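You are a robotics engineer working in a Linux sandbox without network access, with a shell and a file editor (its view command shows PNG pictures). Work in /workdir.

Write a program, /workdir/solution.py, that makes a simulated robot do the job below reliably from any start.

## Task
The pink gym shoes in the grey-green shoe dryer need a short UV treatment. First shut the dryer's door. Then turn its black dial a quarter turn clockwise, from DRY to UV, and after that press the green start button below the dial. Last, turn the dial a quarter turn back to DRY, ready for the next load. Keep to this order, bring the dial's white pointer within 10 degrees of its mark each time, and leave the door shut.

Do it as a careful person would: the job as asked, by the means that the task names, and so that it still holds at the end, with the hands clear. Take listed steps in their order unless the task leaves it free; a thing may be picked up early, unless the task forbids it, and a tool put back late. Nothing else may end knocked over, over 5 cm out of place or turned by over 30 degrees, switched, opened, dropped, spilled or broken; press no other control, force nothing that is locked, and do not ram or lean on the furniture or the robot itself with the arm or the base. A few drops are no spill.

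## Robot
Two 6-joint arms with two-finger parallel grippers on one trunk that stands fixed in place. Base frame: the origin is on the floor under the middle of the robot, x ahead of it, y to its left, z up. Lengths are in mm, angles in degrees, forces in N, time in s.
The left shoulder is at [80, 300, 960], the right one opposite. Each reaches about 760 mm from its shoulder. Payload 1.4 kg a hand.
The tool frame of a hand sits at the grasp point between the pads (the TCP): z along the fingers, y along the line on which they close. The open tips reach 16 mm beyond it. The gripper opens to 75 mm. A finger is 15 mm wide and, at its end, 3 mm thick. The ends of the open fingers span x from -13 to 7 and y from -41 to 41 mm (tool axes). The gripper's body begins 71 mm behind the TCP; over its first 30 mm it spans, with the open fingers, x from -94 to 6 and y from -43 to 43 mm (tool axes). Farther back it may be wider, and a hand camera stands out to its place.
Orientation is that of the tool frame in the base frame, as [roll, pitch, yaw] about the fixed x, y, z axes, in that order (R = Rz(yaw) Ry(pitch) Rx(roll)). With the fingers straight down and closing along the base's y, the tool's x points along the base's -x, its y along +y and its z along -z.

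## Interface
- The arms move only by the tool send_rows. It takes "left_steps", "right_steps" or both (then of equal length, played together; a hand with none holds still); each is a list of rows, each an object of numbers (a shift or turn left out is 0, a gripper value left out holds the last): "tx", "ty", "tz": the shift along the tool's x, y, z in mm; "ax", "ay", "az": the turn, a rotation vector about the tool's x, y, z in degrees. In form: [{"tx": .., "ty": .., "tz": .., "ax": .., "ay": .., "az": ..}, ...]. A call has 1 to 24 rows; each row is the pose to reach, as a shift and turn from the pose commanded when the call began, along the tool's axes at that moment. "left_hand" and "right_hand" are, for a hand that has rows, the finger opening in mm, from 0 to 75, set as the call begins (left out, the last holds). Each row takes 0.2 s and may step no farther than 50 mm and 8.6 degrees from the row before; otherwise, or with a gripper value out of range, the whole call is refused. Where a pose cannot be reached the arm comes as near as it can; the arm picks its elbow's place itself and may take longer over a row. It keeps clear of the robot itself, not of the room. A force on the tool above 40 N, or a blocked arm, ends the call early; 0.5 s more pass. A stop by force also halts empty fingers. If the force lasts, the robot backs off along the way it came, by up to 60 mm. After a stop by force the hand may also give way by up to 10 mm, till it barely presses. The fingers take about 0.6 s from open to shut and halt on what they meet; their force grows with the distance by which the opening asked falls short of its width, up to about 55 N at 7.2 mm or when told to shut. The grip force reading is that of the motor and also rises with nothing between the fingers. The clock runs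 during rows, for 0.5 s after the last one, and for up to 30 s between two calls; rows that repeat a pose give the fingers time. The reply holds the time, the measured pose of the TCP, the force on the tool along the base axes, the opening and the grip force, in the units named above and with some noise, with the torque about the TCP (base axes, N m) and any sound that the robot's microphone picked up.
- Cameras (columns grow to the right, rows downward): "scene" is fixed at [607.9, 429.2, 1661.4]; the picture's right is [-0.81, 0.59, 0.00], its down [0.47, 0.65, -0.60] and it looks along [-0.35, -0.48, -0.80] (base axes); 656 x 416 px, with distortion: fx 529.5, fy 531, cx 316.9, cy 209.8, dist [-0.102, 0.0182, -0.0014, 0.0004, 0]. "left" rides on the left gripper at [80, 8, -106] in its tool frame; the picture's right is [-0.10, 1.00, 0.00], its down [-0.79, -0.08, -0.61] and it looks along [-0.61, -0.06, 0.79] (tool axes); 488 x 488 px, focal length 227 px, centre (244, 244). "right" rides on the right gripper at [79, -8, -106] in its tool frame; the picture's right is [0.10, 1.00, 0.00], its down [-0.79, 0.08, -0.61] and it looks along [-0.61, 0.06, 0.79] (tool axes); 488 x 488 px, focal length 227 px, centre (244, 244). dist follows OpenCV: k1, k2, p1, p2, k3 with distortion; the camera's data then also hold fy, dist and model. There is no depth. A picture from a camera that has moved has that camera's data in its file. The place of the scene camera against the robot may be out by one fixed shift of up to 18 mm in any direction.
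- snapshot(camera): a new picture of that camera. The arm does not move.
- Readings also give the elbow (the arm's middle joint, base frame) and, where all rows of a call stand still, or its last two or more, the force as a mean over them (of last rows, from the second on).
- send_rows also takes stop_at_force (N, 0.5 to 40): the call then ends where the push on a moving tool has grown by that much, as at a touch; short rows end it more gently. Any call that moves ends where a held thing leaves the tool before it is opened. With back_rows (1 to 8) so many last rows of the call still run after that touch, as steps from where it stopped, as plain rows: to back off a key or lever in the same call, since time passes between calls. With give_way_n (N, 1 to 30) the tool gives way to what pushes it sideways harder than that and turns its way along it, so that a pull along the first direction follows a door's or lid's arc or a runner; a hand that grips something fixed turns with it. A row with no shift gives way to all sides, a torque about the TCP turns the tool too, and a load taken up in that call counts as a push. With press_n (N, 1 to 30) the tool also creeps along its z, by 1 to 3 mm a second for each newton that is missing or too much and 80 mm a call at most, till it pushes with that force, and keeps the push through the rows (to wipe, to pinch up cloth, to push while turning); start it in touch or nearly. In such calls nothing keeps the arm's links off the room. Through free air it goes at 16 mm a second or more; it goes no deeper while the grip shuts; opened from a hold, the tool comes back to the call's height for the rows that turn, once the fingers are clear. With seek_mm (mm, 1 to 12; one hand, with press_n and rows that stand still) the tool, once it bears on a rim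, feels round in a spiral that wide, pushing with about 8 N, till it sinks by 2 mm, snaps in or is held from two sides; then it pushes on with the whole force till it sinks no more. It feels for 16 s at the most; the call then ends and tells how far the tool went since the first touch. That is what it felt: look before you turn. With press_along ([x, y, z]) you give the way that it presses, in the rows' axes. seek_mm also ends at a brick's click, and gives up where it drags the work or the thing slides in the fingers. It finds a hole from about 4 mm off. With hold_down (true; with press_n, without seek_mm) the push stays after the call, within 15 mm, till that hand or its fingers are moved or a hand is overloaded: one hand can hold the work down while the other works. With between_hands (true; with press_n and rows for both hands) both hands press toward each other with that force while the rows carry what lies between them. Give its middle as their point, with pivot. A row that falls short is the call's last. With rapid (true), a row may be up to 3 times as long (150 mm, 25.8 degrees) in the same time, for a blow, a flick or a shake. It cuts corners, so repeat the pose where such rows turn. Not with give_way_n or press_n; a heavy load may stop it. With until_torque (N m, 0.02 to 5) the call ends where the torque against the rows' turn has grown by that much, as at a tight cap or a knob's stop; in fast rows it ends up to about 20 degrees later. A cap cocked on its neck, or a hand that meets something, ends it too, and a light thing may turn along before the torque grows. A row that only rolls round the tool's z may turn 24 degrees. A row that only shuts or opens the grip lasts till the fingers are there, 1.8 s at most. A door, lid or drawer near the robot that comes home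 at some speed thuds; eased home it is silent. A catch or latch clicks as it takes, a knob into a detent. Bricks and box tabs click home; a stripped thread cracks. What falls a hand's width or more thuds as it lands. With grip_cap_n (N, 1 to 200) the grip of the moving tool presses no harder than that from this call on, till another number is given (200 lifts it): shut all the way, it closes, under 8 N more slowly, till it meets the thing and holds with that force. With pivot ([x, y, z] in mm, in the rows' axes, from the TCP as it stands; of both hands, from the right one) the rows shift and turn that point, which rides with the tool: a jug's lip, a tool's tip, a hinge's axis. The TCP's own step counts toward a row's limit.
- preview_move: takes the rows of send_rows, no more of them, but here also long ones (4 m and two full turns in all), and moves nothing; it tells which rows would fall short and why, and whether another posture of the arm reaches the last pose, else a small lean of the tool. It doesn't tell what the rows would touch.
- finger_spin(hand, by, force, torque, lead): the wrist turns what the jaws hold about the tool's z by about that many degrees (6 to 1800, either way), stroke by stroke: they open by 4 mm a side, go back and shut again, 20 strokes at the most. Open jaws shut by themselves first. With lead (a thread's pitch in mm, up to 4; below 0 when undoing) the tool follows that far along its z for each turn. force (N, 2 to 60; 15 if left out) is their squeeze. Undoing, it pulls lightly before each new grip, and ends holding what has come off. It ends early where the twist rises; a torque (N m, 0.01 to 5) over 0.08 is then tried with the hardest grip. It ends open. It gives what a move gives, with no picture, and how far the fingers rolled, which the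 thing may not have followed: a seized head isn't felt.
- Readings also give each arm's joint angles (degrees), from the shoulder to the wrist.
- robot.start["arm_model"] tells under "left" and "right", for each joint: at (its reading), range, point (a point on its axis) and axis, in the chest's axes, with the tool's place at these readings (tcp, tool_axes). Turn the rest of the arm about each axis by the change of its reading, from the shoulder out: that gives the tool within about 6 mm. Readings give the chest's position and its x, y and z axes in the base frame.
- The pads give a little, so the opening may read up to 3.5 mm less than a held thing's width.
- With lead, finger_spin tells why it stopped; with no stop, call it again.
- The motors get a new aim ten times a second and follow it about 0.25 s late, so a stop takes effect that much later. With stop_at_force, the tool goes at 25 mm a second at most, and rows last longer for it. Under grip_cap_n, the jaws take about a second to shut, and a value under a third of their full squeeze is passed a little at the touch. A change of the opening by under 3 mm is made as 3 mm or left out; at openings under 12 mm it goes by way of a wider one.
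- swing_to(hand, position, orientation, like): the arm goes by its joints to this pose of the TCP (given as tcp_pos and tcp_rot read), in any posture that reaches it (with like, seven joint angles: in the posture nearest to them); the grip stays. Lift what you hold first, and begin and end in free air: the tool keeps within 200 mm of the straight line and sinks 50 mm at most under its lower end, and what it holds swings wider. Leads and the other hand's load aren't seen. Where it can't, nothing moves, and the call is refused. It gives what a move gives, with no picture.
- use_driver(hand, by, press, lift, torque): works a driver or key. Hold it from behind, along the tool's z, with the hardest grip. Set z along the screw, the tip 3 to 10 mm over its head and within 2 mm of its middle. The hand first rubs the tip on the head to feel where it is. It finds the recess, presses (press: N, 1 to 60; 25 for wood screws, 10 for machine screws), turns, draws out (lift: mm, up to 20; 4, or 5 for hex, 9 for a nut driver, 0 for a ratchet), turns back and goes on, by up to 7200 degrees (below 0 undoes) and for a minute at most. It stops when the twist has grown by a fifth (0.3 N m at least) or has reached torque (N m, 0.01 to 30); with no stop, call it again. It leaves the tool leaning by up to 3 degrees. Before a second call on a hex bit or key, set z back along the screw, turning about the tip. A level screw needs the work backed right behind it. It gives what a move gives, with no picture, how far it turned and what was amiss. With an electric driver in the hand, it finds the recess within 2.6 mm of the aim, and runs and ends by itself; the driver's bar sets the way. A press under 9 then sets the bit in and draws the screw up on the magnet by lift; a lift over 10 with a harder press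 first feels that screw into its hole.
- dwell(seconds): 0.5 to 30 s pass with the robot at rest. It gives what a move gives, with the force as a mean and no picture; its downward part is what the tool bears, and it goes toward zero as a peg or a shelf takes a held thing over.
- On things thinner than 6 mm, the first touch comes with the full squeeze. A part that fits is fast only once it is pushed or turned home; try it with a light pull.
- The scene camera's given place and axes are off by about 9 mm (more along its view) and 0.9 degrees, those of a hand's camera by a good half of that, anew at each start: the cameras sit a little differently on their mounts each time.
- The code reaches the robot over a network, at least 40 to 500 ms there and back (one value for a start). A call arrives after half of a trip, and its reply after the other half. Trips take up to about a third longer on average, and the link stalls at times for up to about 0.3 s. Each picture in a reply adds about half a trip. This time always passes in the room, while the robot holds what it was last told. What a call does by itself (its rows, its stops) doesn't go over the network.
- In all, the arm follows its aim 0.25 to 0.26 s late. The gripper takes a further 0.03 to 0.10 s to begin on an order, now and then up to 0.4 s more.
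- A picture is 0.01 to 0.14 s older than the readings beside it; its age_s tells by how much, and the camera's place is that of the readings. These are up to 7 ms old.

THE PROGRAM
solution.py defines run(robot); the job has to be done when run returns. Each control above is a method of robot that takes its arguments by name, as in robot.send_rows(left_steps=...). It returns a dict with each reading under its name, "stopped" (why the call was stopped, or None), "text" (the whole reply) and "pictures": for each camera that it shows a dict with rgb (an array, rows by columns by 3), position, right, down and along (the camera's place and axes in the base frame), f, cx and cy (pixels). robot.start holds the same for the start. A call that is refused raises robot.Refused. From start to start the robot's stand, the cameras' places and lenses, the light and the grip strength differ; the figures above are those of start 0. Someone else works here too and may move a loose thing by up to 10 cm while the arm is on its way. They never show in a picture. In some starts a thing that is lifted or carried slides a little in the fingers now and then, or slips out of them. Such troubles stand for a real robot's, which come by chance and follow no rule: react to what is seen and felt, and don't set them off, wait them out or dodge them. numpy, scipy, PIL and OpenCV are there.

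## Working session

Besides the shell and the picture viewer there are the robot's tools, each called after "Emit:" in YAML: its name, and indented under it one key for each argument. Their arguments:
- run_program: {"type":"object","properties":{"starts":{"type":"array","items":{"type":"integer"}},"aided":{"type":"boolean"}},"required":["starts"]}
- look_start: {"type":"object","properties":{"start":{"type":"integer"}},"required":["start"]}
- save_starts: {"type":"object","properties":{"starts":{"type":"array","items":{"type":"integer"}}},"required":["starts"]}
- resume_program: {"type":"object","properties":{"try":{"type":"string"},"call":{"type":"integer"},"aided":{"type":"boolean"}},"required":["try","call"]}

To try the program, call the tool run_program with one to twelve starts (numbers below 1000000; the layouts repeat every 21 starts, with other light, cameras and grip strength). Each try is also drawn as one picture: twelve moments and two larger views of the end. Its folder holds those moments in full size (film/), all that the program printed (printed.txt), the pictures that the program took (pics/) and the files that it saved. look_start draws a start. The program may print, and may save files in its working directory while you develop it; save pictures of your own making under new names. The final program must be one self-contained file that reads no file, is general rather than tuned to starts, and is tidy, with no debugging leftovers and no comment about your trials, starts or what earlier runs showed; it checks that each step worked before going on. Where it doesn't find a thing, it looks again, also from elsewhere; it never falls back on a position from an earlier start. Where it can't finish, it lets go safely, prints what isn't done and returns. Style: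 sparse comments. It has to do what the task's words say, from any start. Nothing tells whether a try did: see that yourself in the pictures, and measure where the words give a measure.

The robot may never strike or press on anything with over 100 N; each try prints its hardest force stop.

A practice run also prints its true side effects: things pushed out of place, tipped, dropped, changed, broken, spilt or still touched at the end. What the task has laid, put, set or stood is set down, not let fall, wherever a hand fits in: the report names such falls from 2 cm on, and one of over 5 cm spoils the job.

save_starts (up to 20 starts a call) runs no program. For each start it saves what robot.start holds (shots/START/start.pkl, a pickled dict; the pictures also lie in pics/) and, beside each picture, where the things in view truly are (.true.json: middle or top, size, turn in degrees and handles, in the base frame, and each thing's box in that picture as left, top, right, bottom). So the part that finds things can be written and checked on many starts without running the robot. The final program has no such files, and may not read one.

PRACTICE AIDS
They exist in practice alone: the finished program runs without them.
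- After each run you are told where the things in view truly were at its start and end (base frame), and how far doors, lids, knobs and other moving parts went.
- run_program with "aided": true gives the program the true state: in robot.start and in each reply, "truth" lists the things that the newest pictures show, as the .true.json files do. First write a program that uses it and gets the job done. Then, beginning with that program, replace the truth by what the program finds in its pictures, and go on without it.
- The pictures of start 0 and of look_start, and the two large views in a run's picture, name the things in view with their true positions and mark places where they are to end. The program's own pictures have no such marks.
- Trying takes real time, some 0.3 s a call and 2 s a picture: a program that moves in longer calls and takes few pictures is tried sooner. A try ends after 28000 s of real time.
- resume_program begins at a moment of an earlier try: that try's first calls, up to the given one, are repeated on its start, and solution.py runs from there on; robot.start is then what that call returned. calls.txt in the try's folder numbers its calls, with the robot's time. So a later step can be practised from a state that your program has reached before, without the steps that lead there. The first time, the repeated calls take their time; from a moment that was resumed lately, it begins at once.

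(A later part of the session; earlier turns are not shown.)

Emit:
run_program:
  starts: [1,5,9]
  aided: true

```text
start 1: the program ran to its end; ended at 102 s after 60 calls; force stops 0; side effects: none; picture: runs/005_start1/film.png
truly, at the start (base frame, mm): shoe dryer door middle [577.0, 183.0, 896.0], turned to 60.0 degrees (shut 0.0, open 115.0); shoe dryer programme dial middle [743.0, -175.0, 924.0], turned to 0.0 degrees (shut 0.0, open 90.0); shoe dryer start button middle [752.0, -148.0, 860.0], slid to -0.0 (shut 0.0, open 4.0)
truly, at the end (base frame, mm): shoe dryer door middle [767.0, 84.0, 896.0], turned to -0.0 degrees (shut 0.0, open 115.0); shoe dryer programme dial middle [743.0, -175.0, 924.0], turned to -0.0 degrees (shut 0.0, open 90.0); shoe dryer start button middle [752.0, -148.0, 860.0], slid to -0.0 (shut 0.0, open 4.0)
truly, parts that move: shoe dryer door turns from 0 (shut) to 115 (open) degrees: 60 at the start, -0 to 60 on the way, -0 at the end; shoe dryer programme dial turns from 0 (shut) to 90 (open) degrees: 0 at the start, 0 to 90 on the way, -0 at the end; shoe dryer start button slides from 0 (shut) to 4 (open) mm: -0 at the start, -0 to 4 on the way, -0 at the end; shoe dryer stop button slides from 0 (shut) to 4 (open) mm: -0 at the start, -0 to -0 on the way, -0 at the end
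/await_treatment [ 761.  -176.6  920.9   -1.8    0.6   -0.6] [ 760.6 -177.7  923.7] 
READ lamps_lit (np.True_, np.False_)
SEE 12 observe_panel/await_treatment [ 761.2 -176.4  921.    -1.9    0.7   -0.5] [ 760.7 -177.6  924.5] 
READ lamps_lit (np.True_, np.False_)
SEE 13 observe_panel/await_treatment [ 760.9 -176.3  920.9   -1.9    0.7   -0.4] [ 760.5 -177.5  924.1] 
READ lamps_lit (np.False_, np.True_)
SEE 14 observe_panel/set_dial [ 761.  -176.4  920.9   -1.9    0.7   -0.4] [ 760.6 -177.5  924.2] 
READ pointer_angle 45.08205672511234
  81.1 r n9 [ 698.6 -176.1  926. ] miss [ 4.5 -2.5  4.9 -0.1 -0.1  0.4] F [-4.6, -0.2, 1.8] T [-0.07, 0.06, -0.06] gap 68.3 q5 -44.4 [] [-0.0, 90.0, -0.0, -0.0]
  82.2 r n3 [ 708.7 -174.4  921.5] miss [ 0.5 -1.2 -0.7 -0.1 -0.2 -0.2] F [-5.7, -1.0, 1.8] T [-0.04, 0.1, -0.05] gap 68.3 q5 -45.1 [] [-0.0, 90.0, -0.0, -0.0]
SEE 15 line_up/turn_dial/set_dial [ 762.6 -176.2  919.9   -1.8    0.3   -1. ] [ 762.3 -178.   919.2] 
  84.5 r n5 [ 738.4 -173.7  919.3] miss [-0.5 -1.   0.3 -0.  -0.  -0.7] F [-5.8, -0.8, 2.7] T [0.06, 0.07, -0.05] gap 68.3 q5 -49.5 [] [-0.0, 90.0, -0.0, -0.0]
SEE 16 line_up/turn_dial/set_dial [ 762.9 -175.5  920.    -1.7    0.4   -1.4] [ 762.5 -177.6  919.2] 
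  87.5 r n4 [ 738.7 -174.2  919.7] miss [ 0.6  0.1 -0.3  0.2  0.1 -0. ] F [-6.2, -1.1, 2.1] T [0.05, 0.09, -0.09] gap 39.8 q5 -49.8 [] [-0.0, 89.9, -0.0, -0.0]
  92.1 r n20 [ 737.6 -172.6  921.9] miss [ 3.6 -0.1  1.2 -0.5  0.  -1.5] F [-8.9, -2.7, 2.7] T [0.35, 0.18, 0.33] gap 39.8 q5 -45.5 [] [-0.0, -0.0, -0.0, -0.0]
  93.7 r n4 [ 738.6 -174.3  921.6] miss [-1.4  0.9 -1.1 -0.2 -0.   1.3] F [-7.2, -0.9, 2.0] T [0.07, 0.04, -0.09] gap 67.7 q5 -45.6 [] [-0.0, -0.0, -0.0, -0.0]
  95.2 r n5 [ 696.5 -177.1  909. ] miss [-11.7  -6.6  -3.3   1.   -0.4   0.3] F [-0.2, -0.5, -0.2] T [0.07, -0.07, -0.03] gap 67.7 q5 -54.2 [] [-0.0, -0.0, -0.0, -0.0]
  97.6 r n9 [ 649.2 -169.1  950.3] miss [ 4.9 -2.6 -0.  -0.2  0.8  0.6] F [3.5, 1.3, -0.6] T [-0.02, -0.03, -0.01] gap 74.8 q5 -33.8 [] [-0.0, -0.0, -0.0, -0.0]
SEE 17 observe_panel/set_dial [ 760.4 -176.6  921.3   -1.8    0.7   -0.3] [ 760.  -177.7  924.6] 
READ pointer_angle -44.93179383531107
  101.4 r n15 [ 318.3 -201.5 1059.8] miss [-1.5  0.5  1.7  0.1 -0.2 -0.7] F [-0.6, 1.3, -2.2] T [-0.02, -0.02, -0.02] gap 74.8 q5 37.8 [] [-0.0, -0.0, -0.0]
SEE 18 observe_door/shut_door [ 764.  -174.3  919.7   -1.9    0.6   -0.7] [ 765.4 -170.1  929.4] 
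READ door_angle -2.0
Done: door shut, UV treatment run, dial back on DRY.

start 5: the program ran to its end; ended at 141 s after 76 calls; force stops 0; side effects: none; picture: runs/005_start5/film.png
truly, at the start (base frame, mm): shoe dryer door middle [577.0, 233.0, 896.0], turned to 60.0 degrees (shut 0.0, open 115.0); shoe dryer programme dial middle [743.0, -125.0, 924.0], turned to 0.0 degrees (shut 0.0, open 90.0); shoe dryer start button middle [752.0, -98.0, 860.0], slid to -0.0 (shut 0.0, open 4.0); shoe dryer stop button middle [752.0, -152.0, 860.0], slid to -0.0 (shut 0.0, open 4.0); wax tin lid middle [745.0, 460.0, 744.0], turned -90.0 degrees; sponge middle [560.0, 680.0, 756.0]
truly, at the end (base frame, mm): shoe dryer door middle [767.0, 134.0, 896.0], turned to -0.0 degrees (shut 0.0, open 115.0); shoe dryer programme dial middle [743.0, -125.0, 924.0], turned to -0.0 degrees (shut 0.0, open 90.0); shoe dryer start button middle [752.0, -98.0, 860.0], slid to -0.0 (shut 0.0, open 4.0)
truly, parts that move: shoe dryer door turns from 0 (shut) to 115 (open) degrees: 60 at the start, -0 to 60 on the way, -0 at the end; shoe dryer programme dial turns from 0 (shut) to 90 (open) degrees: 0 at the start, 0 to 90 on the way, -0 at the end; shoe dryer start button slides from 0 (shut) to 4 (open) mm: -0 at the start, -0 to 3.5 on the way, -0 at the end; shoe dryer stop button slides from 0 (shut) to 4 (open) mm: -0 at the start, -0 to -0 on the way, -0 at the end
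11.6] miss [ 1.2 -2.2 -0.2  0.6  0.2 -0.1] F [-5.7, -0.7, 1.8] T [0.01, 0.01, -0.01] gap 69.5 q5 -40.9 [] [-0.0, 90.0, -0.0, -0.0]
  112.8 r n2 [ 713.4 -127.4  911.1] miss [ 1.2 -1.5 -0.6  0.5  0.2 -0.1] F [-5.9, -0.4, 1.5] T [0.0, 0.0, 0.0] gap 69.5 q5 -40.8 [] [-0.0, 90.0, -0.0, -0.0]
  114.1 r n2 [ 713.6 -127.5  910.6] miss [ 1.  -1.1 -0.8 -0.   0.3 -0. ] F [-4.0, -1.0, 1.5] T [0.02, 0.0, 0.02] gap 69.5 q5 -40.4 [] [-0.0, 90.0, -0.0, -0.0]
SEE 17 line_up/turn_dial/set_dial [ 768.  -129.1  909.1   -0.6    2.9    2.1] [ 765.7 -129.6  916.4] 
  117.1 r n5 [ 742.8 -128.8  904.6] miss [-3.4  3.3  0.8 -0.9 -1.  -0. ] F [-7.1, -1.2, 2.4] T [-0.01, 0.1, -0.05] gap 69.5 q5 -41.9 [] [-0.0, 90.0, -0.0, -0.0]
  118.4 r n2 [ 744.5 -128.3  910.2] miss [ 0.3 -1.1 -0.5  0.2 -0.  -0.2] F [-5.1, -1.6, 2.4] T [0.02, 0.04, -0.01] gap 69.5 q5 -43.2 [] [-0.0, 90.0, -0.0, -0.0]
SEE 18 line_up/turn_dial/set_dial [ 769.  -131.3  910.7   -0.9    2.7    2. ] [ 766.4 -132.2  915.8] 
  120.5 r n2 [ 744.9 -131.   911.2] miss [ 0.3 -0.3  0.1  0.1  0.3  0.2] F [-1.1, 0.1, 2.6] T [0.03, 0.11, 0.0] gap 69.5 q5 -43.6 [] [-0.0, 90.0, -0.0, -0.0]
SEE 19 line_up/turn_dial/set_dial [ 768.9 -131.5  910.8   -0.9    2.7    1.9] [ 766.2 -132.5  915.9] 
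  124.3 r n4 [ 745.5 -132.1  912.2] miss [ 1.5  0.1 -0.5  0.2  0.3  0.2] F [0.9, 0.1, 1.5] T [-0.1, 0.36, -0.15] gap 39.8 q5 -44.0 [] [-0.0, 89.6, -0.0, -0.0]
  129.2 r n20 [ 747.1 -127.9  913.5] miss [ 4.1 -1.5 -1.9  0.9  1.5 -2.1] F [-3.8, -1.8, 1.0] T [0.28, 0.07, 0.13] gap 39.8 q5 -39.8 [] [-0.0, -0.0, -0.0, -0.0]
  131.1 r n4 [ 746.7 -132.8  914.5] miss [-2.9  4.1  0.7 -0.9 -0.9  1.4] F [-3.3, -1.9, 1.5] T [0.05, 0.0, 0.03] gap 67.6 q5 -39.8 [] [-0.0, -0.0, -0.0, -0.0]
  133.1 r n5 [ 702.4 -135.4  899.4] miss [-11.7 -12.   -1.7   1.1  -1.4   0.6] F [4.8, 1.7, -2.6] T [0.03, 0.07, -0.01] gap 67.6 q5 -48.1 [] [-0.0, -0.0, -0.0, -0.0]
  135.8 r n9 [ 655.  -132.8  944.5] miss [ 3.2 -2.   1.  -0.3  0.8  0.4] F [3.9, 1.7, -2.4] T [0.0, -0.07, -0.01] gap 74.8 q5 -28.2 [] [-0.0, -0.0, -0.0, -0.0]
SEE 20 observe_panel/set_dial [ 765.8 -127.5  907.6   -0.4    2.9    2. ] [ 765.  -127.7  918.8] 
READ pointer_angle -45.00497508095441
  140.7 r n16 [ 318.3 -205.2 1061.2] miss [-1.4  3.7  4.   0.1  0.3 -0.3] F [-0.8, 1.4, -1.3] T [0.02, 0.02, -0.07] gap 74.8 q5 37.9 [] [-0.0, -0.0, -0.0]
SEE 21 observe_door/shut_door [ 748.7 -110.2  891.6    0.3    3.6    0.2] [ 758.1 -110.9  924.2] 
READ door_angle 0.0
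Done: door shut, UV treatment run, dial back on DRY.

start 9: the program ran to its end; ended at 125 s after 86 calls; force stops 0; side effects: none; picture: runs/005_start9/film.png
truly, at the start (base frame, mm): shoe dryer door middle [577.0, 233.0, 896.0], turned to 60.0 degrees (shut 0.0, open 115.0); shoe dryer programme dial middle [743.0, -125.0, 924.0], turned to 0.0 degrees (shut 0.0, open 90.0); shoe dryer start button middle [752.0, -98.0, 860.0], slid to -0.0 (shut 0.0, open 4.0)
truly, at the end (base frame, mm): shoe dryer door middle [767.0, 134.0, 896.0], turned to -0.0 degrees (shut 0.0, open 115.0); shoe dryer programme dial middle [743.0, -125.0, 924.0], turned to -0.0 degrees (shut 0.0, open 90.0); shoe dryer start button middle [752.0, -98.0, 860.0], slid to -0.0 (shut 0.0, open 4.0)
truly, parts that move: shoe dryer door turns from 0 (shut) to 115 (open) degrees: 60 at the start, -0 to 60 on the way, -0 at the end; shoe dryer programme dial turns from 0 (shut) to 90 (open) degrees: 0 at the start, 0 to 90 on the way, -0 at the end; shoe dryer start button slides from 0 (shut) to 4 (open) mm: -0 at the start, -0 to 3.6 on the way, -0 at the end; small spray bottle trigger turns from 0 (shut) to 20 (open) degrees: -0 at the start, -0 to -0 on the way, -0 at the end; shoe dryer stop button slides from 0 (shut) to 4 (open) mm: -0 at the start, -0 to -0 on the way, -0 at the end
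iss [-0.  -0.3  0.6  0.  -0.1  0.1] F [3.9, 0.7, -2.3] T [0.01, 0.04, 0.01] gap 67.5 q5 -49.5 [] [-0.0, 89.2, -0.0, -0.0]
SEE 19 line_up/turn_dial/set_dial [ 753.5 -128.3  941.2    2.6   -2.9    1.2] [ 756.4 -125.8  934.9] 
  103.0 r n5 [ 727.2 -127.2  952.2] miss [  8.5 -10.3   1.5   0.5   0.7  -0.5] F [-9.0, -2.3, 2.5] T [0.03, 0.03, 0.0] gap 67.5 q5 -52.4 [] [-0.0, 89.2, -0.0, -0.0]
  104.3 r n3 [ 730.6 -127.3  940.8] miss [ 0.9 -1.5 -1.1  0.2  0.2 -0. ] F [-9.3, -2.4, 2.0] T [0.02, 0.0, 0.01] gap 67.5 q5 -52.5 [] [-0.0, 89.2, -0.0, -0.0]
  105.3 r n2 [ 730.7 -127.7  941.3] miss [ 1.6 -1.6 -1.3  0.2  0.3 -0.1] F [-4.2, -0.9, 1.0] T [0.06, -0.05, -0.03] gap 67.5 q5 -52.5 [] [-0.0, 89.2, -0.0, -0.0]
  106.2 r n2 [ 730.5 -128.   941.1] miss [ 1.7 -1.3 -1.   0.2  0.3 -0.1] F [-0.9, 0.9, 2.0] T [0.0, 0.05, -0.02] gap 67.5 q5 -52.6 [] [-0.0, 89.2, -0.0, -0.0]
SEE 20 line_up/turn_dial/set_dial [ 753.  -130.4  938.4    2.3   -2.9    1.5] [ 756.1 -128.   934. ] 
  107.5 r n2 [ 729.3 -129.   936.4] miss [-0.5 -0.8 -0.3 -0.1 -0.1 -0.1] F [1.5, 0.9, 1.6] T [0.05, 0.05, -0.05] gap 67.5 q5 -52.6 [] [-0.0, 89.2, -0.0, -0.0]
SEE 21 line_up/turn_dial/set_dial [ 752.7 -130.7  938.7    2.3   -2.9    1.5] [ 756.  -128.1  934.2] 
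  110.5 r n4 [ 729.7 -130.3  935.9] miss [ 0.6  1.3 -0.3  0.1 -0.2  0.1] F [-0.2, 0.2, 1.3] T [-0.01, 0.18, -0.08] gap 39.8 q5 -52.6 [] [-0.0, 89.0, -0.0, -0.0]
  115.1 r n20 [ 730.3 -126.9  933.8] miss [ 1.8 -6.4 -0.8  2.   1.8 -2.1] F [-1.1, -2.2, 1.5] T [0.37, 0.28, 0.39] gap 39.8 q5 -48.8 [] [-0.0, -0.0, -0.0, -0.0]
  116.7 r n4 [ 729.1 -134.8  934.4] miss [-4.9  6.2  1.4 -1.8 -1.8  1.8] F [-3.7, -1.5, 0.4] T [0.09, 0.0, 0.05] gap 67.9 q5 -48.7 [] [-0.0, -0.0, -0.0, -0.0]
  118.3 r n5 [ 685.4 -135.7  918.3] miss [-10.2  -9.9  -1.    0.8  -1.1   0.6] F [5.0, 1.6, -3.0] T [0.0, 0.03, 0.07] gap 67.9 q5 -56.8 [] [-0.0, -0.0, -0.0, -0.0]
  120.7 r n9 [ 635.5 -132.1  960.7] miss [ 2.6 -2.5  1.5 -0.2  0.9  0.4] F [4.9, 2.6, -1.0] T [-0.02, 0.01, -0.06] gap 74.9 q5 -39.1 [] [-0.0, -0.0, -0.0, -0.0]
SEE 22 observe_panel/set_dial [ 756.6 -122.2  941.5    3.1   -2.4    1.3] [ 758.1 -120.5  930.2] 
READ pointer_angle -44.63819671038463
  124.5 r n15 [ 319.5 -203.5 1061.4] miss [-0.1  2.8  2.6  0.3  0.1 -0.2] F [-2.1, 0.9, -4.2] T [0.0, -0.08, -0.09] gap 74.9 q5 37.8 [] [-0.0, -0.0, -0.0]
SEE 23 observe_door/shut_door [ 759.1 -109.   947.3    3.5   -0.9   -1. ] [ 757.1 -116.8  927.9] 
READ door_angle 0.0
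Done: door shut, UV treatment run, dial back on DRY.
```

```bash
cd /workdir && cat dev/final.py
```

```text
"""Shuts the shoe dryer, turns its dial to UV, presses START and turns the dial back to DRY.

The joint readings are off by millimetres and degrees, so every move near the dryer is
aimed by the right hand's camera, which sees the control panel and its own fingers.
"""
import cv2
import numpy as np
from numpy.linalg import inv, norm
from scipy.optimize import least_squares
from scipy.spatial.transform import Rotation

# The dryer's shape in its own frame (mm): origin where the dial's axis meets the panel,
# x into the panel, y to the left, z up.
PLATE = np.array([[0, 58.2, 108.8], [0, -58.2, 108.8], [0, -58.2, -164.6], [0, 58.2, -164.6]])
GREEN = np.array([-6.0, 27.0, -64.0])
RED = np.array([-6.0, -27.0, -64.0])
BUTTON_RADIUS, BUTTON_HEIGHT = 12.5, 13.0
ON_LAMP = np.array([-1.0, 38.4, 70.3])
RUN_LAMP = np.array([-1.0, 12.8, 70.3])
UV_OK_LAMP = np.array([-1.0, -38.4, 70.3])
DIAL_WIDTH, DIAL_HEIGHT = 40.0, 23.0
DRY, UV = -45.0, 45.0  # degrees clockwise from straight up
HINGE = (1.0, 473.0, 0.0)
DOOR_THICKNESS = 22.0
DOOR_OUTLINES = ((408, 116, -172), (343, 74, -130))  # frame and window: far side from the hinge, top, bottom
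PUSH_RADIUS, PUSH_HEIGHT = 210.0, 93.0  # on the door's top rail
TREATMENT_SECONDS = 600  # as printed on the panel

# A finger's outline as its camera sees it, in tool axes; y counts from the pad.
FINGER = np.array([[-40, 0, -30], [-5.5, 0, 16.3], [5, 0, 16], [5, 1.7, 15.8], [5, 6.8, -10.4], [5, 16, -32]])
FINGER_ROOT = np.array([[5, 32, -62], [-75, 0, -75]])
TIP = 16.0
OPEN = 75.0
LEFT_ARM_FOOT = np.array([60.0, 300.0])

# Places of the right hand, close to the robot and high up, to look from: position, yaw, dip.
LOOKOUTS = (
    ((320, -200, 1060), 30, 36),
    ((320, -280, 1080), 20, 32),
    ((330, -220, 1060), 0, 28),
    ((320, -150, 1120), 45, 45),
    ((330, -280, 1060), -25, 30),
)
LEFT_REST = ((320, 310, 1130), 0, 35)


class Unfinished(Exception):
    pass


def pose(rotation=np.eye(3), position=(0, 0, 0)):
    out = np.eye(4)
    out[:3, :3], out[:3, 3] = rotation, position
    return out


def shift(*offset):
    return pose(position=offset)


def turn(axes, degrees):
    return pose(Rotation.from_euler(axes, degrees, degrees=True).as_matrix())


def hand_pose(position, yaw=0.0, dip=0.0, roll=0.0):
    """Fingers along +x with the camera below them, then rolled, dipped and yawed."""
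    return shift(*position) @ turn("ZYZ", [yaw, 90 + dip, roll])


def tip_pose(position, yaw=0.0, dip=0.0):
    return hand_pose(position, yaw, dip) @ shift(0, 0, -TIP)


def door_pose(angle):
    return shift(*HINGE) @ turn("z", -angle)


def carry(frame, points):
    return np.asarray(points) @ frame[:3, :3].T + frame[:3, 3]


def heading(vector):
    return np.degrees(np.arctan2(vector[1], vector[0]))


def difference(start, end):
    """Shift (mm) and rotation vector (degrees) from start to end, in the axes of start."""
    step = inv(start) @ end
    return np.r_[step[:3, 3], Rotation.from_matrix(step[:3, :3]).as_rotvec(degrees=True)]


def stepped(start, step):
    return start @ pose(Rotation.from_rotvec(step[3:], degrees=True).as_matrix(), step[:3])


def spaced(start, end, step):
    """Even steps from start (left out) to end."""
    return np.linspace(start, end, int(abs(end - start) / step) + 2)[1:]


def unit(vectors):
    return vectors / (norm(vectors, axis=-1, keepdims=True) + 1e-9)


def along_lines(lines, spacing):
    """Points spread over the lines, each with its line's direction."""
    points, directions = [], []
    for a, b in lines:
        count = max(1, round(norm(b - a) / spacing))
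        points.append(a + (np.arange(count)[:, None] + 0.5) / count * (b - a))
        directions.append(np.tile(unit(b - a), (count, 1)))
    return np.vstack(points), np.vstack(directions)


def sample(image, pixels):
    flat = np.clip(pixels, -1e4, 1e4).reshape(-1, pixels.shape[-2], 2).astype(np.float32)
    values = cv2.remap(image, flat[..., 0], flat[..., 1], cv2.INTER_LINEAR, borderMode=cv2.BORDER_REPLICATE)
    return values.reshape(pixels.shape[:-1] + image.shape[2:])


class View:
    """A hand camera's picture. camera is its pose as read, in_dryer its pose as seen on the panel."""

    def __init__(self, picture, tool, gap, mount_error):
        rgb = np.ascontiguousarray(picture["rgb"], np.uint8)
        self.focal = np.array([picture["f"], picture.get("fy", picture["f"])])
        self.centre = np.array([picture["cx"], picture["cy"]]) - 0.5
        if picture.get("dist") is not None:
            matrix = np.vstack([np.c_[np.diag(self.focal), self.centre], [0, 0, 1]])
            rgb = cv2.undistort(rgb, matrix, np.array(picture["dist"], float))
        self.rgb = cv2.GaussianBlur(rgb.astype(np.float32), (0, 0), 0.9)
        log = np.log(self.rgb + 15)
        self.slopes = cv2.Sobel(log, -1, 1, 0) / 8, cv2.Sobel(log, -1, 0, 1) / 8
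        axes = Rotation.from_matrix(np.c_[picture["right"], picture["down"], picture["along"]])
        self.gap = gap
        self.mount = shift(*mount_error) @ inv(tool) @ pose(axes.as_matrix(), picture["position"])
        self.camera = tool @ self.mount
        self.free = self.free_of_gripper()
        self.in_dryer = None

    def free_of_gripper(self):
        free = np.zeros(self.rgb.shape[:2], np.float32)
        free[1:-1, 1:-1] = 1
        body = np.array([[x, y, z] for x, z in ((6, -64), (6, -115), (-90, -64)) for y in (-45.0, 45.0)])
        for part in [body] + self.fingers(np.vstack([FINGER, FINGER_ROOT])):
            cv2.fillConvexPoly(free, cv2.convexHull(self.project(self.mount, part).astype(np.int32)), 0)
        return cv2.erode(free, np.ones((9, 9), np.uint8))

    def fingers(self, outline):
        return [(outline + [0, self.gap / 2, 0]) * [1, side, 1] for side in (1, -1)]

    def project(self, camera, points):
        local = (points - camera[:3, 3]) @ camera[:3, :3]
        return local[..., :2] / np.maximum(local[..., 2:], 1.0) * self.focal + self.centre

    def normals(self, camera, points, directions):
        along = unit(self.project(camera, points + directions) - self.project(camera, points))
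        return np.stack([along[..., 1], -along[..., 0]], -1)

    def sees(self, pixels):
        return sample(self.free, pixels) > 0.5

    def slope(self, pixels, normals):
        """The relative change of each colour along the normals."""
        return sample(self.slopes[0], pixels) * normals[..., :1] + sample(self.slopes[1], pixels) * normals[..., 1:]

    def edges(self, pixels, normals, reach, rising=False):
        """The strongest edge within reach along each normal, or else the first dark-to-light one."""
        lines = pixels[:, None] + np.arange(-reach, reach + 0.1, 0.25)[:, None] * normals[:, None]
        slope = self.slope(lines, normals[:, None])
        strength = slope.mean(-1) if rising else norm(slope, axis=-1)
        least = np.maximum(0.03, strength.max(1, keepdims=True) * (0.4 if rising else 1.0))
        inner = strength[:, 1:-1]
        peaks = (inner >= strength[:, :-2]) & (inner >= strength[:, 2:]) & (inner >= least)
        return lines[np.arange(len(lines)), peaks.argmax(1) + 1], peaks.any(1)

    def disc(self, centre, radius):
        """Points (right, up) on a disc parallel to the panel, with their grey levels; None if hidden."""
        grid = np.mgrid[-radius:radius + 0.1:0.25, -radius:radius + 0.1:0.25].reshape(2, -1).T
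        grid = grid[norm(grid, axis=1) < radius]
        pixels = self.project(self.in_dryer, centre + np.c_[np.zeros(len(grid)), -grid[:, 0], grid[:, 1]])
        return (grid, sample(self.rgb, pixels).mean(-1)) if self.sees(pixels).mean() > 0.9 else None


def fit_mount(view):
    """How far the camera sits from its given place on the hand, from the outline of the fingers."""
    points, directions = along_lines([line for f in view.fingers(FINGER) for line in zip(f, f[1:])], 3.0)
    normals = view.normals(view.mount, points, directions)
    grid = np.mgrid[-21:22:1.5, -21:22:1.5, -21:22:1.5].reshape(3, -1).T
    strength = norm(view.slope(view.project(view.mount, points - grid[:, None]), normals), axis=-1)
    error = grid[np.tanh(strength / 0.1).mean(1).argmax()]

    def miss(error):
        return ((view.project(view.mount, points - error) - edge) * normals).sum(1)[found]

    for reach in (3.0, 2.0):
        edge, found = view.edges(view.project(view.mount, points - error), normals, reach)
        if found.mean() < 0.8:
            return None
        error = least_squares(miss, error, loss="soft_l1", f_scale=0.4).x
    return error if np.median(np.abs(miss(error))) < 0.7 else None


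def round_spots(score, levels):
    """Centres and radii of the round patches that stand out in score."""
    spots = []
    for level in levels:
        _, _, stats, centres = cv2.connectedComponentsWithStats((score > level).astype(np.uint8))
        width, height, area = stats[:, 2:].T
        is_round = (area > 0.6 * width * height) & (np.minimum(width, height) > 0.45 * np.maximum(width, height))
        for i in np.flatnonzero(is_round & (area > 8) & (area < 6000)):
            radius = np.sqrt(area[i] / np.pi)
            if all(norm(centres[i] - c) > r or radius > 1.5 * r for c, r in spots):
                spots.append((centres[i], radius))
    return spots


def fit_panel(view, guess, marks, seen):
    """The camera's pose in the dryer's frame, and the share of the plate's rim that bears it out."""
    rim, directions = along_lines(zip(PLATE, np.roll(PLATE, -1, 0)), 8.0)
    edge = normals = np.zeros((len(rim), 2))
    found = np.zeros(len(rim), bool)
    pixels_per_mm = norm(seen[0] - seen[1]) / norm(GREEN - RED)

    def miss(step):
        camera = stepped(guess, step)
        spots = (view.project(camera, marks) - seen) / (0.3 + 0.4 * pixels_per_mm)
        sides = ((view.project(camera, rim) - edge) * normals).sum(1)[found]
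        return np.r_[spots.ravel(), sides, 0.1 * step[3:]]

    step = least_squares(miss, np.zeros(6)).x
    for reach in (3 + 6 * pixels_per_mm, 2 + 3 * pixels_per_mm, 2.5, 2.0):
        camera = stepped(guess, step)
        pixels, normals = view.project(camera, rim), view.normals(camera, rim, directions)
        edge, found = view.edges(pixels, normals, reach, rising=True)
        visible = view.sees(pixels)
        found &= visible
        step = least_squares(miss, step, loss="cauchy", f_scale=0.3 * reach).x
    spots, sides = np.split(np.abs(miss(step)[:-3]), [seen.size])
    plausible = visible.sum() >= 20 and spots.max() < 4 and norm(step[3:]) < 35
    return stepped(guess, step), (sides < 0.8).sum() / visible.sum() if plausible else 0.0


def find_panel(view, dryer):
    """Sets view.in_dryer from the two buttons, the ON lamp and the rim. Only the axes of dryer are used, as a guess."""
    r, g, b = np.moveaxis(view.rgb, -1, 0)
    total = r + g + b + 30
    greens = round_spots((g - np.maximum(0.7 * r, b)) / total, (0.07, 0.1, 0.045, 0.13))
    reds = round_spots((r - np.maximum(g, b)) / total, (0.1, 0.15, 0.06, 0.2))
    lamps = [centre for centre, _ in round_spots(view.rgb.min(-1), (170, 140, 200))]
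    axes = dryer[:3, :3].T @ view.camera[:3, :3]
    apart = norm(GREEN - RED)
    best = 0.7
    for green, green_radius in greens:
        for red, red_radius in reds:
            rays = np.c_[(np.array([green, red]) - view.centre) / view.focal, [1, 1]] @ axes.T
            if rays[:, 0].min() < 0.2:
                continue
            rays /= rays[:, :1]
            _, left, up = rays[0] - rays[1]
            scale = norm(green - red) / apart
            sized = all(0.6 < radius / (BUTTON_RADIUS * scale) < 1.7 for radius in (green_radius, red_radius))
            if abs(up) >= 0.4 * left or not sized:
                continue
            guess = pose(axes, GREEN - rays[0] * apart / left)
            expected = view.project(guess, ON_LAMP)
            near = [lamp for lamp in lamps if norm(lamp - expected) < 40 * scale]
            for seen in [[green, red, lamp] for lamp in near] + [[green, red]]:
                camera, share = fit_panel(view, guess, np.array([GREEN, RED, ON_LAMP])[:len(seen)], np.array(seen))
                if share > best:
                    view.in_dryer, best = camera, share + 0.03
    return view.in_dryer is not None


def door_scores(view, angles):
    """How well the door's outlines, swung to each angle, lie on edges of the picture."""
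    lines = []
    for far, top, bottom in DOOR_OUTLINES:
        corners = np.array([[0, -120.0, top], [0, -far, top], [0, -far, bottom], [0, -120, bottom]])
        lines += zip(corners, corners[1:])
    points, directions = along_lines(lines, 12.0)
    scores = np.zeros(len(angles))
    for i, angle in enumerate(angles):
        for slack in (-1.0, 0.0, 1.0):
            camera = inv(turn("z", slack) @ door_pose(angle)) @ view.in_dryer
            face = points + [DOOR_THICKNESS * (camera[0, 3] > DOOR_THICKNESS / 2), 0, 0]
            pixels, normals = view.project(camera, face), view.normals(camera, face, directions)
            across = pixels + np.array([-1.5, 0, 1.5])[:, None, None] * normals
            slope = norm(view.slope(across, normals), axis=-1)
            along = norm(view.slope(across, normals[:, ::-1] * [1, -1]), axis=-1)
            strength = np.tanh(np.maximum(slope - along, 0) / 0.04).mean(0)
            visible = view.sees(pixels)
            scores[i] = max(scores[i], strength[visible].sum() / max(visible.sum(), 0.6 * len(points)))
    return scores


def door_angle(view):
    """How far the door stands open, in degrees; None if the picture doesn't tell."""
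    angles = np.arange(-3, 120, 0.5)
    scores = door_scores(view, angles)
    angle = angles[scores.argmax()]
    clear = scores.max() > max(0.5, 1.15 * scores[np.abs(angles - angle) > 12].max())
    return angle if clear else None


def pointer_angle(view):
    """The direction of the dial's white stripe, clockwise from up; None if it isn't seen."""
    face = view.disc(np.array([-DIAL_HEIGHT, 0, 0]), DIAL_WIDTH / 2 - 2.5)
    if face is None:
        return None
    points, grey = face
    floor, peak = np.median(grey), grey.max()
    if peak < 1.3 * floor + 5:
        return None
    weights = np.maximum(grey - (floor + peak) / 2, 0)
    middle = np.average(points, 0, weights)
    spread, axes = np.linalg.eigh(np.cov(points.T, aweights=weights))
    axis = axes[:, 1] * np.sign(axes[:, 1] @ middle)
    is_stripe = spread[1] > 3 * spread[0] and 7 < norm(middle) < 15 and axis @ unit(middle) > 0.95
    return heading(axis[::-1]) if is_stripe else None


def lamps_lit(view):
    """Whether RUN and UV OK shine, judged against the ON lamp; None if one is hidden."""
    discs = [view.disc(lamp, 4.0) for lamp in (ON_LAMP, RUN_LAMP, UV_OK_LAMP)]
    if any(disc is None for disc in discs):
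        return None
    on, running, finished = (np.median(grey) for _, grey in discs)
    return running > 0.7 * on, finished > 0.7 * on


class Arm:
    def __init__(self, robot, side):
        self.robot, self.side, self.reply = robot, side, robot.start
        self.mount_error = np.zeros(3)

    @property
    def tool(self):
        rotation = Rotation.from_euler("xyz", self.reply[self.side + "_tcp_rot"], degrees=True)
        return pose(rotation.as_matrix(), self.reply[self.side + "_tcp_pos"])

    @property
    def gap(self):
        return self.reply[self.side + "_finger_gap"]

    def follow(self, path, gap=None, **options):
        """Runs through the poses; False if a stop ended that early."""
        if gap is not None:
            options[self.side + "_hand"] = gap
        start = self.tool
        for i in range(0, len(path), 24):
            steps = [difference(start, goal).tolist() for goal in path[i:i + 24]]
            options[self.side + "_steps"] = [dict(zip(("tx", "ty", "tz", "ax", "ay", "az"), s)) for s in steps]
            self.reply = self.robot.send_rows(**options)
            if self.reply["stopped"]:
                return False
            start = path[i:i + 24][-1]
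        return True

    def move(self, goal, pace=25.0, **options):
        start = self.tool
        step = difference(start, goal)
        count = int(max(norm(step[:3]) / pace, norm(step[3:]) / 6)) + 1
        return self.follow([stepped(start, step * (i + 1) / count) for i in range(count)] + [goal], **options)

    def travel(self, goal, **options):
        """A move through free air, where any stop means that something is in the way."""
        if not self.move(goal, **options):
            raise Unfinished(f"the {self.side} arm was stopped on its way: {self.reply['stopped']}")

    def is_at(self, goal, tolerance):
        miss = difference(self.tool, goal)
        return norm(miss[:3]) < tolerance and norm(miss[3:]) < tolerance

    def settle(self, goal, **options):
        """Asks again for what the soft joints have left of a move."""
        for _ in range(4):
            if self.is_at(goal, 1.5):
                return
            self.move(goal, pace=8.0, **options)

    def set_gap(self, gap, **options):
        self.follow([self.tool] * 4, gap=gap, **options)

    def back_off(self, distance):
        self.move(self.tool @ shift(0, 0, -distance), pace=15.0)

    def look(self):
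        picture = self.robot.snapshot(camera=self.side)["pictures"][self.side]
        return View(picture, self.tool, self.gap, self.mount_error)


class Job:
    def __init__(self, robot):
        self.robot = robot
        self.left, self.right = Arm(robot, "left"), Arm(robot, "right")
        self.dryer = np.eye(4)  # its pose in the right arm's readings, true near the last picture's place
        self.upright_dryer = None  # the same with the tilt of those readings taken out
        self.calibrated = False

    def see_panel(self):
        view = self.right.look()
        if not self.calibrated:
            error = fit_mount(view)
            if error is None:
                return None
            self.right.mount_error, self.calibrated = error, True
            view = self.right.look()
        if not find_panel(view, self.dryer):
            return None
        self.dryer = view.camera @ inv(view.in_dryer)
        facing = turn("z", heading(self.dryer[:3, 0]))
        self.upright_dryer = shift(*view.camera[:3, 3]) @ facing @ shift(*-view.in_dryer[:3, 3])
        return view

    def observe(self, read, places, what):
        """Looks from one place after another until read gets an answer from the picture."""
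        for place in places:
            if not self.right.is_at(place, 8.0) or self.right.gap < OPEN - 3:
                self.right.travel(place, gap=OPEN)
            view = self.see_panel()
            answer = read(view) if view else None
            if answer is not None:
                return answer
        raise Unfinished(f"{what} could not be seen")

    def observe_door(self):
        return self.observe(door_angle, [hand_pose(*lookout) for lookout in LOOKOUTS], "the dryer with its door")

    def observe_panel(self, read, what):
        spots = (((-115, 0, 25), 0, 12), ((-100, 0, 50), 0, 15), ((-140, -20, 30), 8, 10), ((-90, 10, 0), -5, 12))
        return self.observe(read, [self.dryer @ hand_pose(*spot) for spot in spots], what)

    def line_up(self, goal, tolerance, **options):
        """Brings the right hand to a pose in the dryer's frame, until a picture shows it there."""
        for _ in range(5):
            self.right.settle(self.dryer @ goal, **options)
            if self.see_panel() and self.right.is_at(self.dryer @ goal, tolerance):
                return True
        return False

    def shut_door(self):
        for _ in range(3):
            angle = self.observe_door()
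            if angle < 2:
                return
            self.push_door(angle)
        if self.observe_door() >= 2:
            raise Unfinished("the door does not stay shut")

    def push_door(self, angle):
        """The left fingertips follow the door's arc on its top rail while the right camera watches."""
        dryer = self.upright_dryer

        def on_rail(angle, clearance=0.0):
            door = dryer @ door_pose(angle)
            tip = carry(door, [-clearance, -PUSH_RADIUS, PUSH_HEIGHT])
            reach = tip[:2] - LEFT_ARM_FOOT
            yaw = (heading(door[:3, 0]) + heading(reach)) / 2
            return tip_pose(tip, yaw, np.interp(norm(reach), (350, 700), (25, 3)))

        ready = on_rail(angle, clearance=100.0)
        self.left.travel(hand_pose(*LEFT_REST), gap=0, grip_cap_n=25)
        self.left.travel(shift(0, 0, 110) @ ready)
        self.left.travel(ready, pace=15.0)
        self.left.travel(on_rail(angle, clearance=40.0), pace=15.0)
        lead = min(angle, 18.0)
        path = [on_rail(angle, clearance) for clearance in spaced(40, 0, 8)]
        self.left.follow(path + [on_rail(a) for a in spaced(angle, lead, 2.5)])
        for _ in range(5):
            view = self.see_panel()
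            rest = door_angle(view) if view else None
            if rest is not None and rest < 2:
                break
            along = carry(inv(dryer @ door_pose(0)) @ self.left.tool, [0, 0, TIP])
            lead = np.degrees(np.arctan2(-along[0], -along[1]))
            end = max(lead - (8.0 if rest is None else rest), -15.0)
            if not self.left.follow([on_rail(a) for a in spaced(lead, end, 1.2)], stop_at_force=15) and rest is None:
                break
        self.left.back_off(70)
        self.left.travel(shift(0, 0, 60) @ self.left.tool @ shift(0, 0, -60))
        self.left.travel(hand_pose(*LEFT_REST))

    def set_dial(self, mark):
        for attempt in range(5):
            miss = mark - self.observe_panel(pointer_angle, "the dial's pointer")
            if abs(miss) < (4 if attempt < 3 else 8):
                return
            if attempt < 4:
                self.turn_dial(miss + 2 * np.sign(miss))
        raise Unfinished(f"the pointer stays {abs(miss):.0f} degrees off its mark")

    def turn_dial(self, degrees):
        def grasp(back, dip):
            return hand_pose((-DIAL_HEIGHT - back, 0, 0), dip=dip, roll=-degrees / 2) @ shift(1.5, 0, 0)

        self.right.travel(self.dryer @ grasp(35, 6), gap=68)
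        if self.line_up(grasp(30, 5), 4.0) and self.line_up(grasp(1, 0), 2.5, stop_at_force=15):
            self.right.set_gap(0, grip_cap_n=25)
            if abs(self.right.gap - DIAL_WIDTH) < 5:
                held = inv(self.dryer) @ self.right.tool
                path = [self.dryer @ turn("x", a) @ held for a in spaced(0, degrees, 5)]
                self.right.follow(path + path[-1:])
            self.right.set_gap(68)
        self.right.back_off(45)

    def press_start(self):
        def at_button(height):
            return tip_pose((-height, GREEN[1], GREEN[2]), dip=10)

        for extra in (0, 2, 4):
            self.right.travel(self.dryer @ at_button(60), gap=0)
            if self.line_up(at_button(40), 2.5):
                self.right.settle(self.dryer @ at_button(BUTTON_HEIGHT + 7))
                for _ in range(3):
                    goal = self.dryer @ at_button(BUTTON_HEIGHT - 5 - extra)
                    free = self.right.move(goal, pace=4.0, stop_at_force=15)
                    if "click" in self.right.reply["text"] or not free:
                        break
            self.right.back_off(60)
            if any(self.observe_panel(lamps_lit, "the lamps")):
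                return
        raise Unfinished("the dryer does not start")

    def await_treatment(self):
        deadline = self.right.reply["clock"] + TREATMENT_SECONDS
        pause = 3.0
        while self.right.reply["clock"] < deadline:
            running, finished = self.observe_panel(lamps_lit, "the lamps")
            if finished:
                return
            if not running:
                raise Unfinished("the dryer stopped without showing UV OK")
            self.right.reply = self.robot.dwell(seconds=pause)
            pause = min(1.5 * pause, 30.0)
        raise Unfinished("the UV treatment does not end")

    def let_go(self):
        try:
            self.right.set_gap(OPEN)
            for arm in (self.right, self.left):
                if arm.tool[0, 3] > 400:
                    arm.back_off(70)
        except self.robot.Refused as refusal:
            print(f"The hands could not be drawn back: {refusal}")


def run(robot):
    job = Job(robot)
    steps = [
        ("shut the door", job.shut_door),
        ("turn the dial to UV", lambda: job.set_dial(UV)),
        ("press START", job.press_start),
        ("wait for UV OK", job.await_treatment),
        ("turn the dial back to DRY", lambda: job.set_dial(DRY)),
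        ("draw back and see that the door is still shut", job.shut_door),
    ]
    for i, (_, step) in enumerate(steps):
        try:
            step()
        except (Unfinished, robot.Refused) as trouble:
            job.let_go()
            print(f"Stopped because {trouble}. Not done: {'; '.join(name for name, _ in steps[i:])}.")
            return
    print("Done: door shut, UV treatment run, dial back on DRY.")
```

```bash
cd /workdir && cat dev/wrap.py && cat dev/logs.py && cat dev/t4.py && cat dev/t5.py && ls runs
```

```text
import pickle
np.set_printoptions(precision=1, suppress=True, linewidth=200)
LOG = []
_follow, _look, _run, _see = Arm.follow, Arm.look, run, Job.see_panel


def _truth(r):
    return [t['now'] for t in r.get('truth', []) if 'now' in t]


def follow(self, path, gap=None, **options):
    ok = _follow(self, path, gap, **options)
    r, h = self.reply, self.side
    extra = [l[:110] for l in r['text'].split('\n') if not l.startswith(('left_', 'right_', 'chest', 'clock', 'left joints', 'right joints'))]
    print(f"  {r['clock']:.1f} {h[0]} n{len(path)}", self.tool[:3, 3], 'miss', difference(self.tool, path[-1]), 'F', r[h + '_force'], 'T', r[h + '_torque'], 'gap', r[h + '_finger_gap'], 'q5', r[h + '_joint angles'][4], extra, _truth(r))
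    return ok


def look(self):
    import inspect
    s = self.robot.snapshot(camera=self.side)
    picture = s["pictures"][self.side]
    tag = '/'.join(f.function for f in inspect.stack()[1:7] if f.function not in ('see_panel', 'observe', 'run', '<lambda>'))[:40]
    LOG.append(dict(tag=tag, side=self.side, picture=picture, tool=self.tool, gap=self.gap, err=self.mount_error, truth=s.get('truth'), clock=self.reply['clock']))
    return View(picture, self.tool, self.gap, self.mount_error)


def see_panel(self):
    v = _see(self)
    print('SEE', len(LOG) - 1, LOG[-1]['tag'], difference(np.eye(4), self.dryer) if v else 'NOT FOUND', self.upright_dryer[:3, 3] if v else '', self.right.mount_error if len(LOG) < 4 else '')
    return v


def traced(f):
    def g(*a):
        out = f(*a)
        print('READ', f.__name__, out)
        return out
    return g


Arm.follow, Arm.look, Job.see_panel = follow, look, see_panel
door_angle, pointer_angle, lamps_lit = map(traced, (door_angle, pointer_angle, lamps_lit))


def run(robot):
    try:
        _run(robot)
    finally:
        pickle.dump(LOG, open('log.pkl', 'wb'))
import pickle,sys,cv2,numpy as np
def show(log,idx,out='/workdir/dev/sheet.png',size=380,cols=4):
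    ims=[]
    for i in idx:
        e=log[i]; im=e['picture']['rgb'][::-1,::-1,::-1]
        im=cv2.resize((255*(im/255.)**.75).astype(np.uint8),(size,size),interpolation=cv2.INTER_AREA)
        cv2.putText(im,f"{i} {e['side']} {e['tag']}",(5,18),0,0.55,(0,255,255),1); ims.append(im)
    while len(ims)%cols: ims.append(np.zeros_like(ims[0]))
    cv2.imwrite(out,np.vstack([np.hstack(ims[i:i+cols]) for i in range(0,len(ims),cols)]))
if __name__=='__main__':
    log=pickle.load(open(sys.argv[1]+'/log.pkl','rb'))
    print([(i,e['tag']) for i,e in enumerate(log)])
    if len(sys.argv)>2: show(log,[int(a) for a in sys.argv[2:]])
from final import *
import pickle,time
np.set_printoptions(precision=1,suppress=True,linewidth=170)
log=pickle.load(open('runs/004_start0/log.pkl','rb'))
d=np.eye(4)
for i,e in enumerate(log):
    if e['side']!='right': continue
    t=time.time(); v=View(e['picture'],e['tool'],e['gap'],e['err']); ok=find_panel(v,d)
    s=f"{i} {e['tag']} {[x['now'] for x in e['truth'] if 'now' in x]}"
    if ok:
        d=v.camera@inv(v.in_dryer); s+=f" {difference(shift(607,-175,924),d)} ptr {pointer_angle(v)} {lamps_lit(v)}"
        if i<21:
            A=np.arange(-3,120,.5); sc=door_scores(v,A); a=A[sc.argmax()]; s+=f" door {a} {sc.max():.2f} {sc[abs(A-a)>12].max():.2f}"
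    print(s.replace('np.',''),round(time.time()-t,2))
from final import *
import pickle,time,sys
np.set_printoptions(precision=2,suppress=True,linewidth=170)
log=pickle.load(open('runs/004_start0/log.pkl','rb'))
def per(view,angle):
    out=[]
    for far, top, bottom in DOOR_OUTLINES:
        corners = np.array([[0, -120.0, top], [0, -far, top], [0, -far, bottom], [0, -120, bottom]])
        for l in zip(corners,corners[1:]):
            points,directions=along_lines([l],12.)
            camera = inv(door_pose(angle)) @ view.in_dryer
            face = points + [DOOR_THICKNESS * (camera[0, 3] > DOOR_THICKNESS / 2), 0, 0]
            pixels, normals = view.project(camera, face), view.normals(camera, face, directions)
            across = pixels + np.array([-1.5, 0, 1.5])[:, None, None] * normals
            slope = norm(view.slope(across, normals), axis=-1)
            along = norm(view.slope(across, normals[:, ::-1] * [1, -1]), axis=-1)
            strength = np.tanh(np.maximum(slope - along, 0) / 0.04).mean(0)
            vis=view.sees(pixels); out.append(strength[vis].mean() if vis.sum()>3 else np.nan)
    X=DOOR_THICKNESS * (camera[0, 3] > DOOR_THICKNESS / 2); g=[]
    for a,b in (((-120,95),(-395,95)),((-395,95),(-395,-151)),((-395,-151),(-120,-151))):
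        P,_=along_lines([(np.r_[X,a],np.r_[X,b])],6.); px=view.project(camera,P); vis=view.sees(px)
        c=np.log(sample(view.rgb,px)[vis]+15)
        g.append(np.r_[np.median(c[:,1]),np.ptp(np.percentile(c,[5,95],axis=0),axis=0).max()] if vis.sum()>3 else [np.nan]*2)
    return np.array(out),np.ravel(g)
for i,e in enumerate(log[:21]):
    if e['side']!='right': continue
    v=View(e['picture'],e['tool'],e['gap'],e['err']); find_panel(v,np.eye(4)); a=e['truth'][0]['now']
    print(i,a,'true',*per(v,a)); 
    if a>5: print('      at -2',*per(v,-2))
003_start0
004_start0
005_start1
005_start5
005_start9
```

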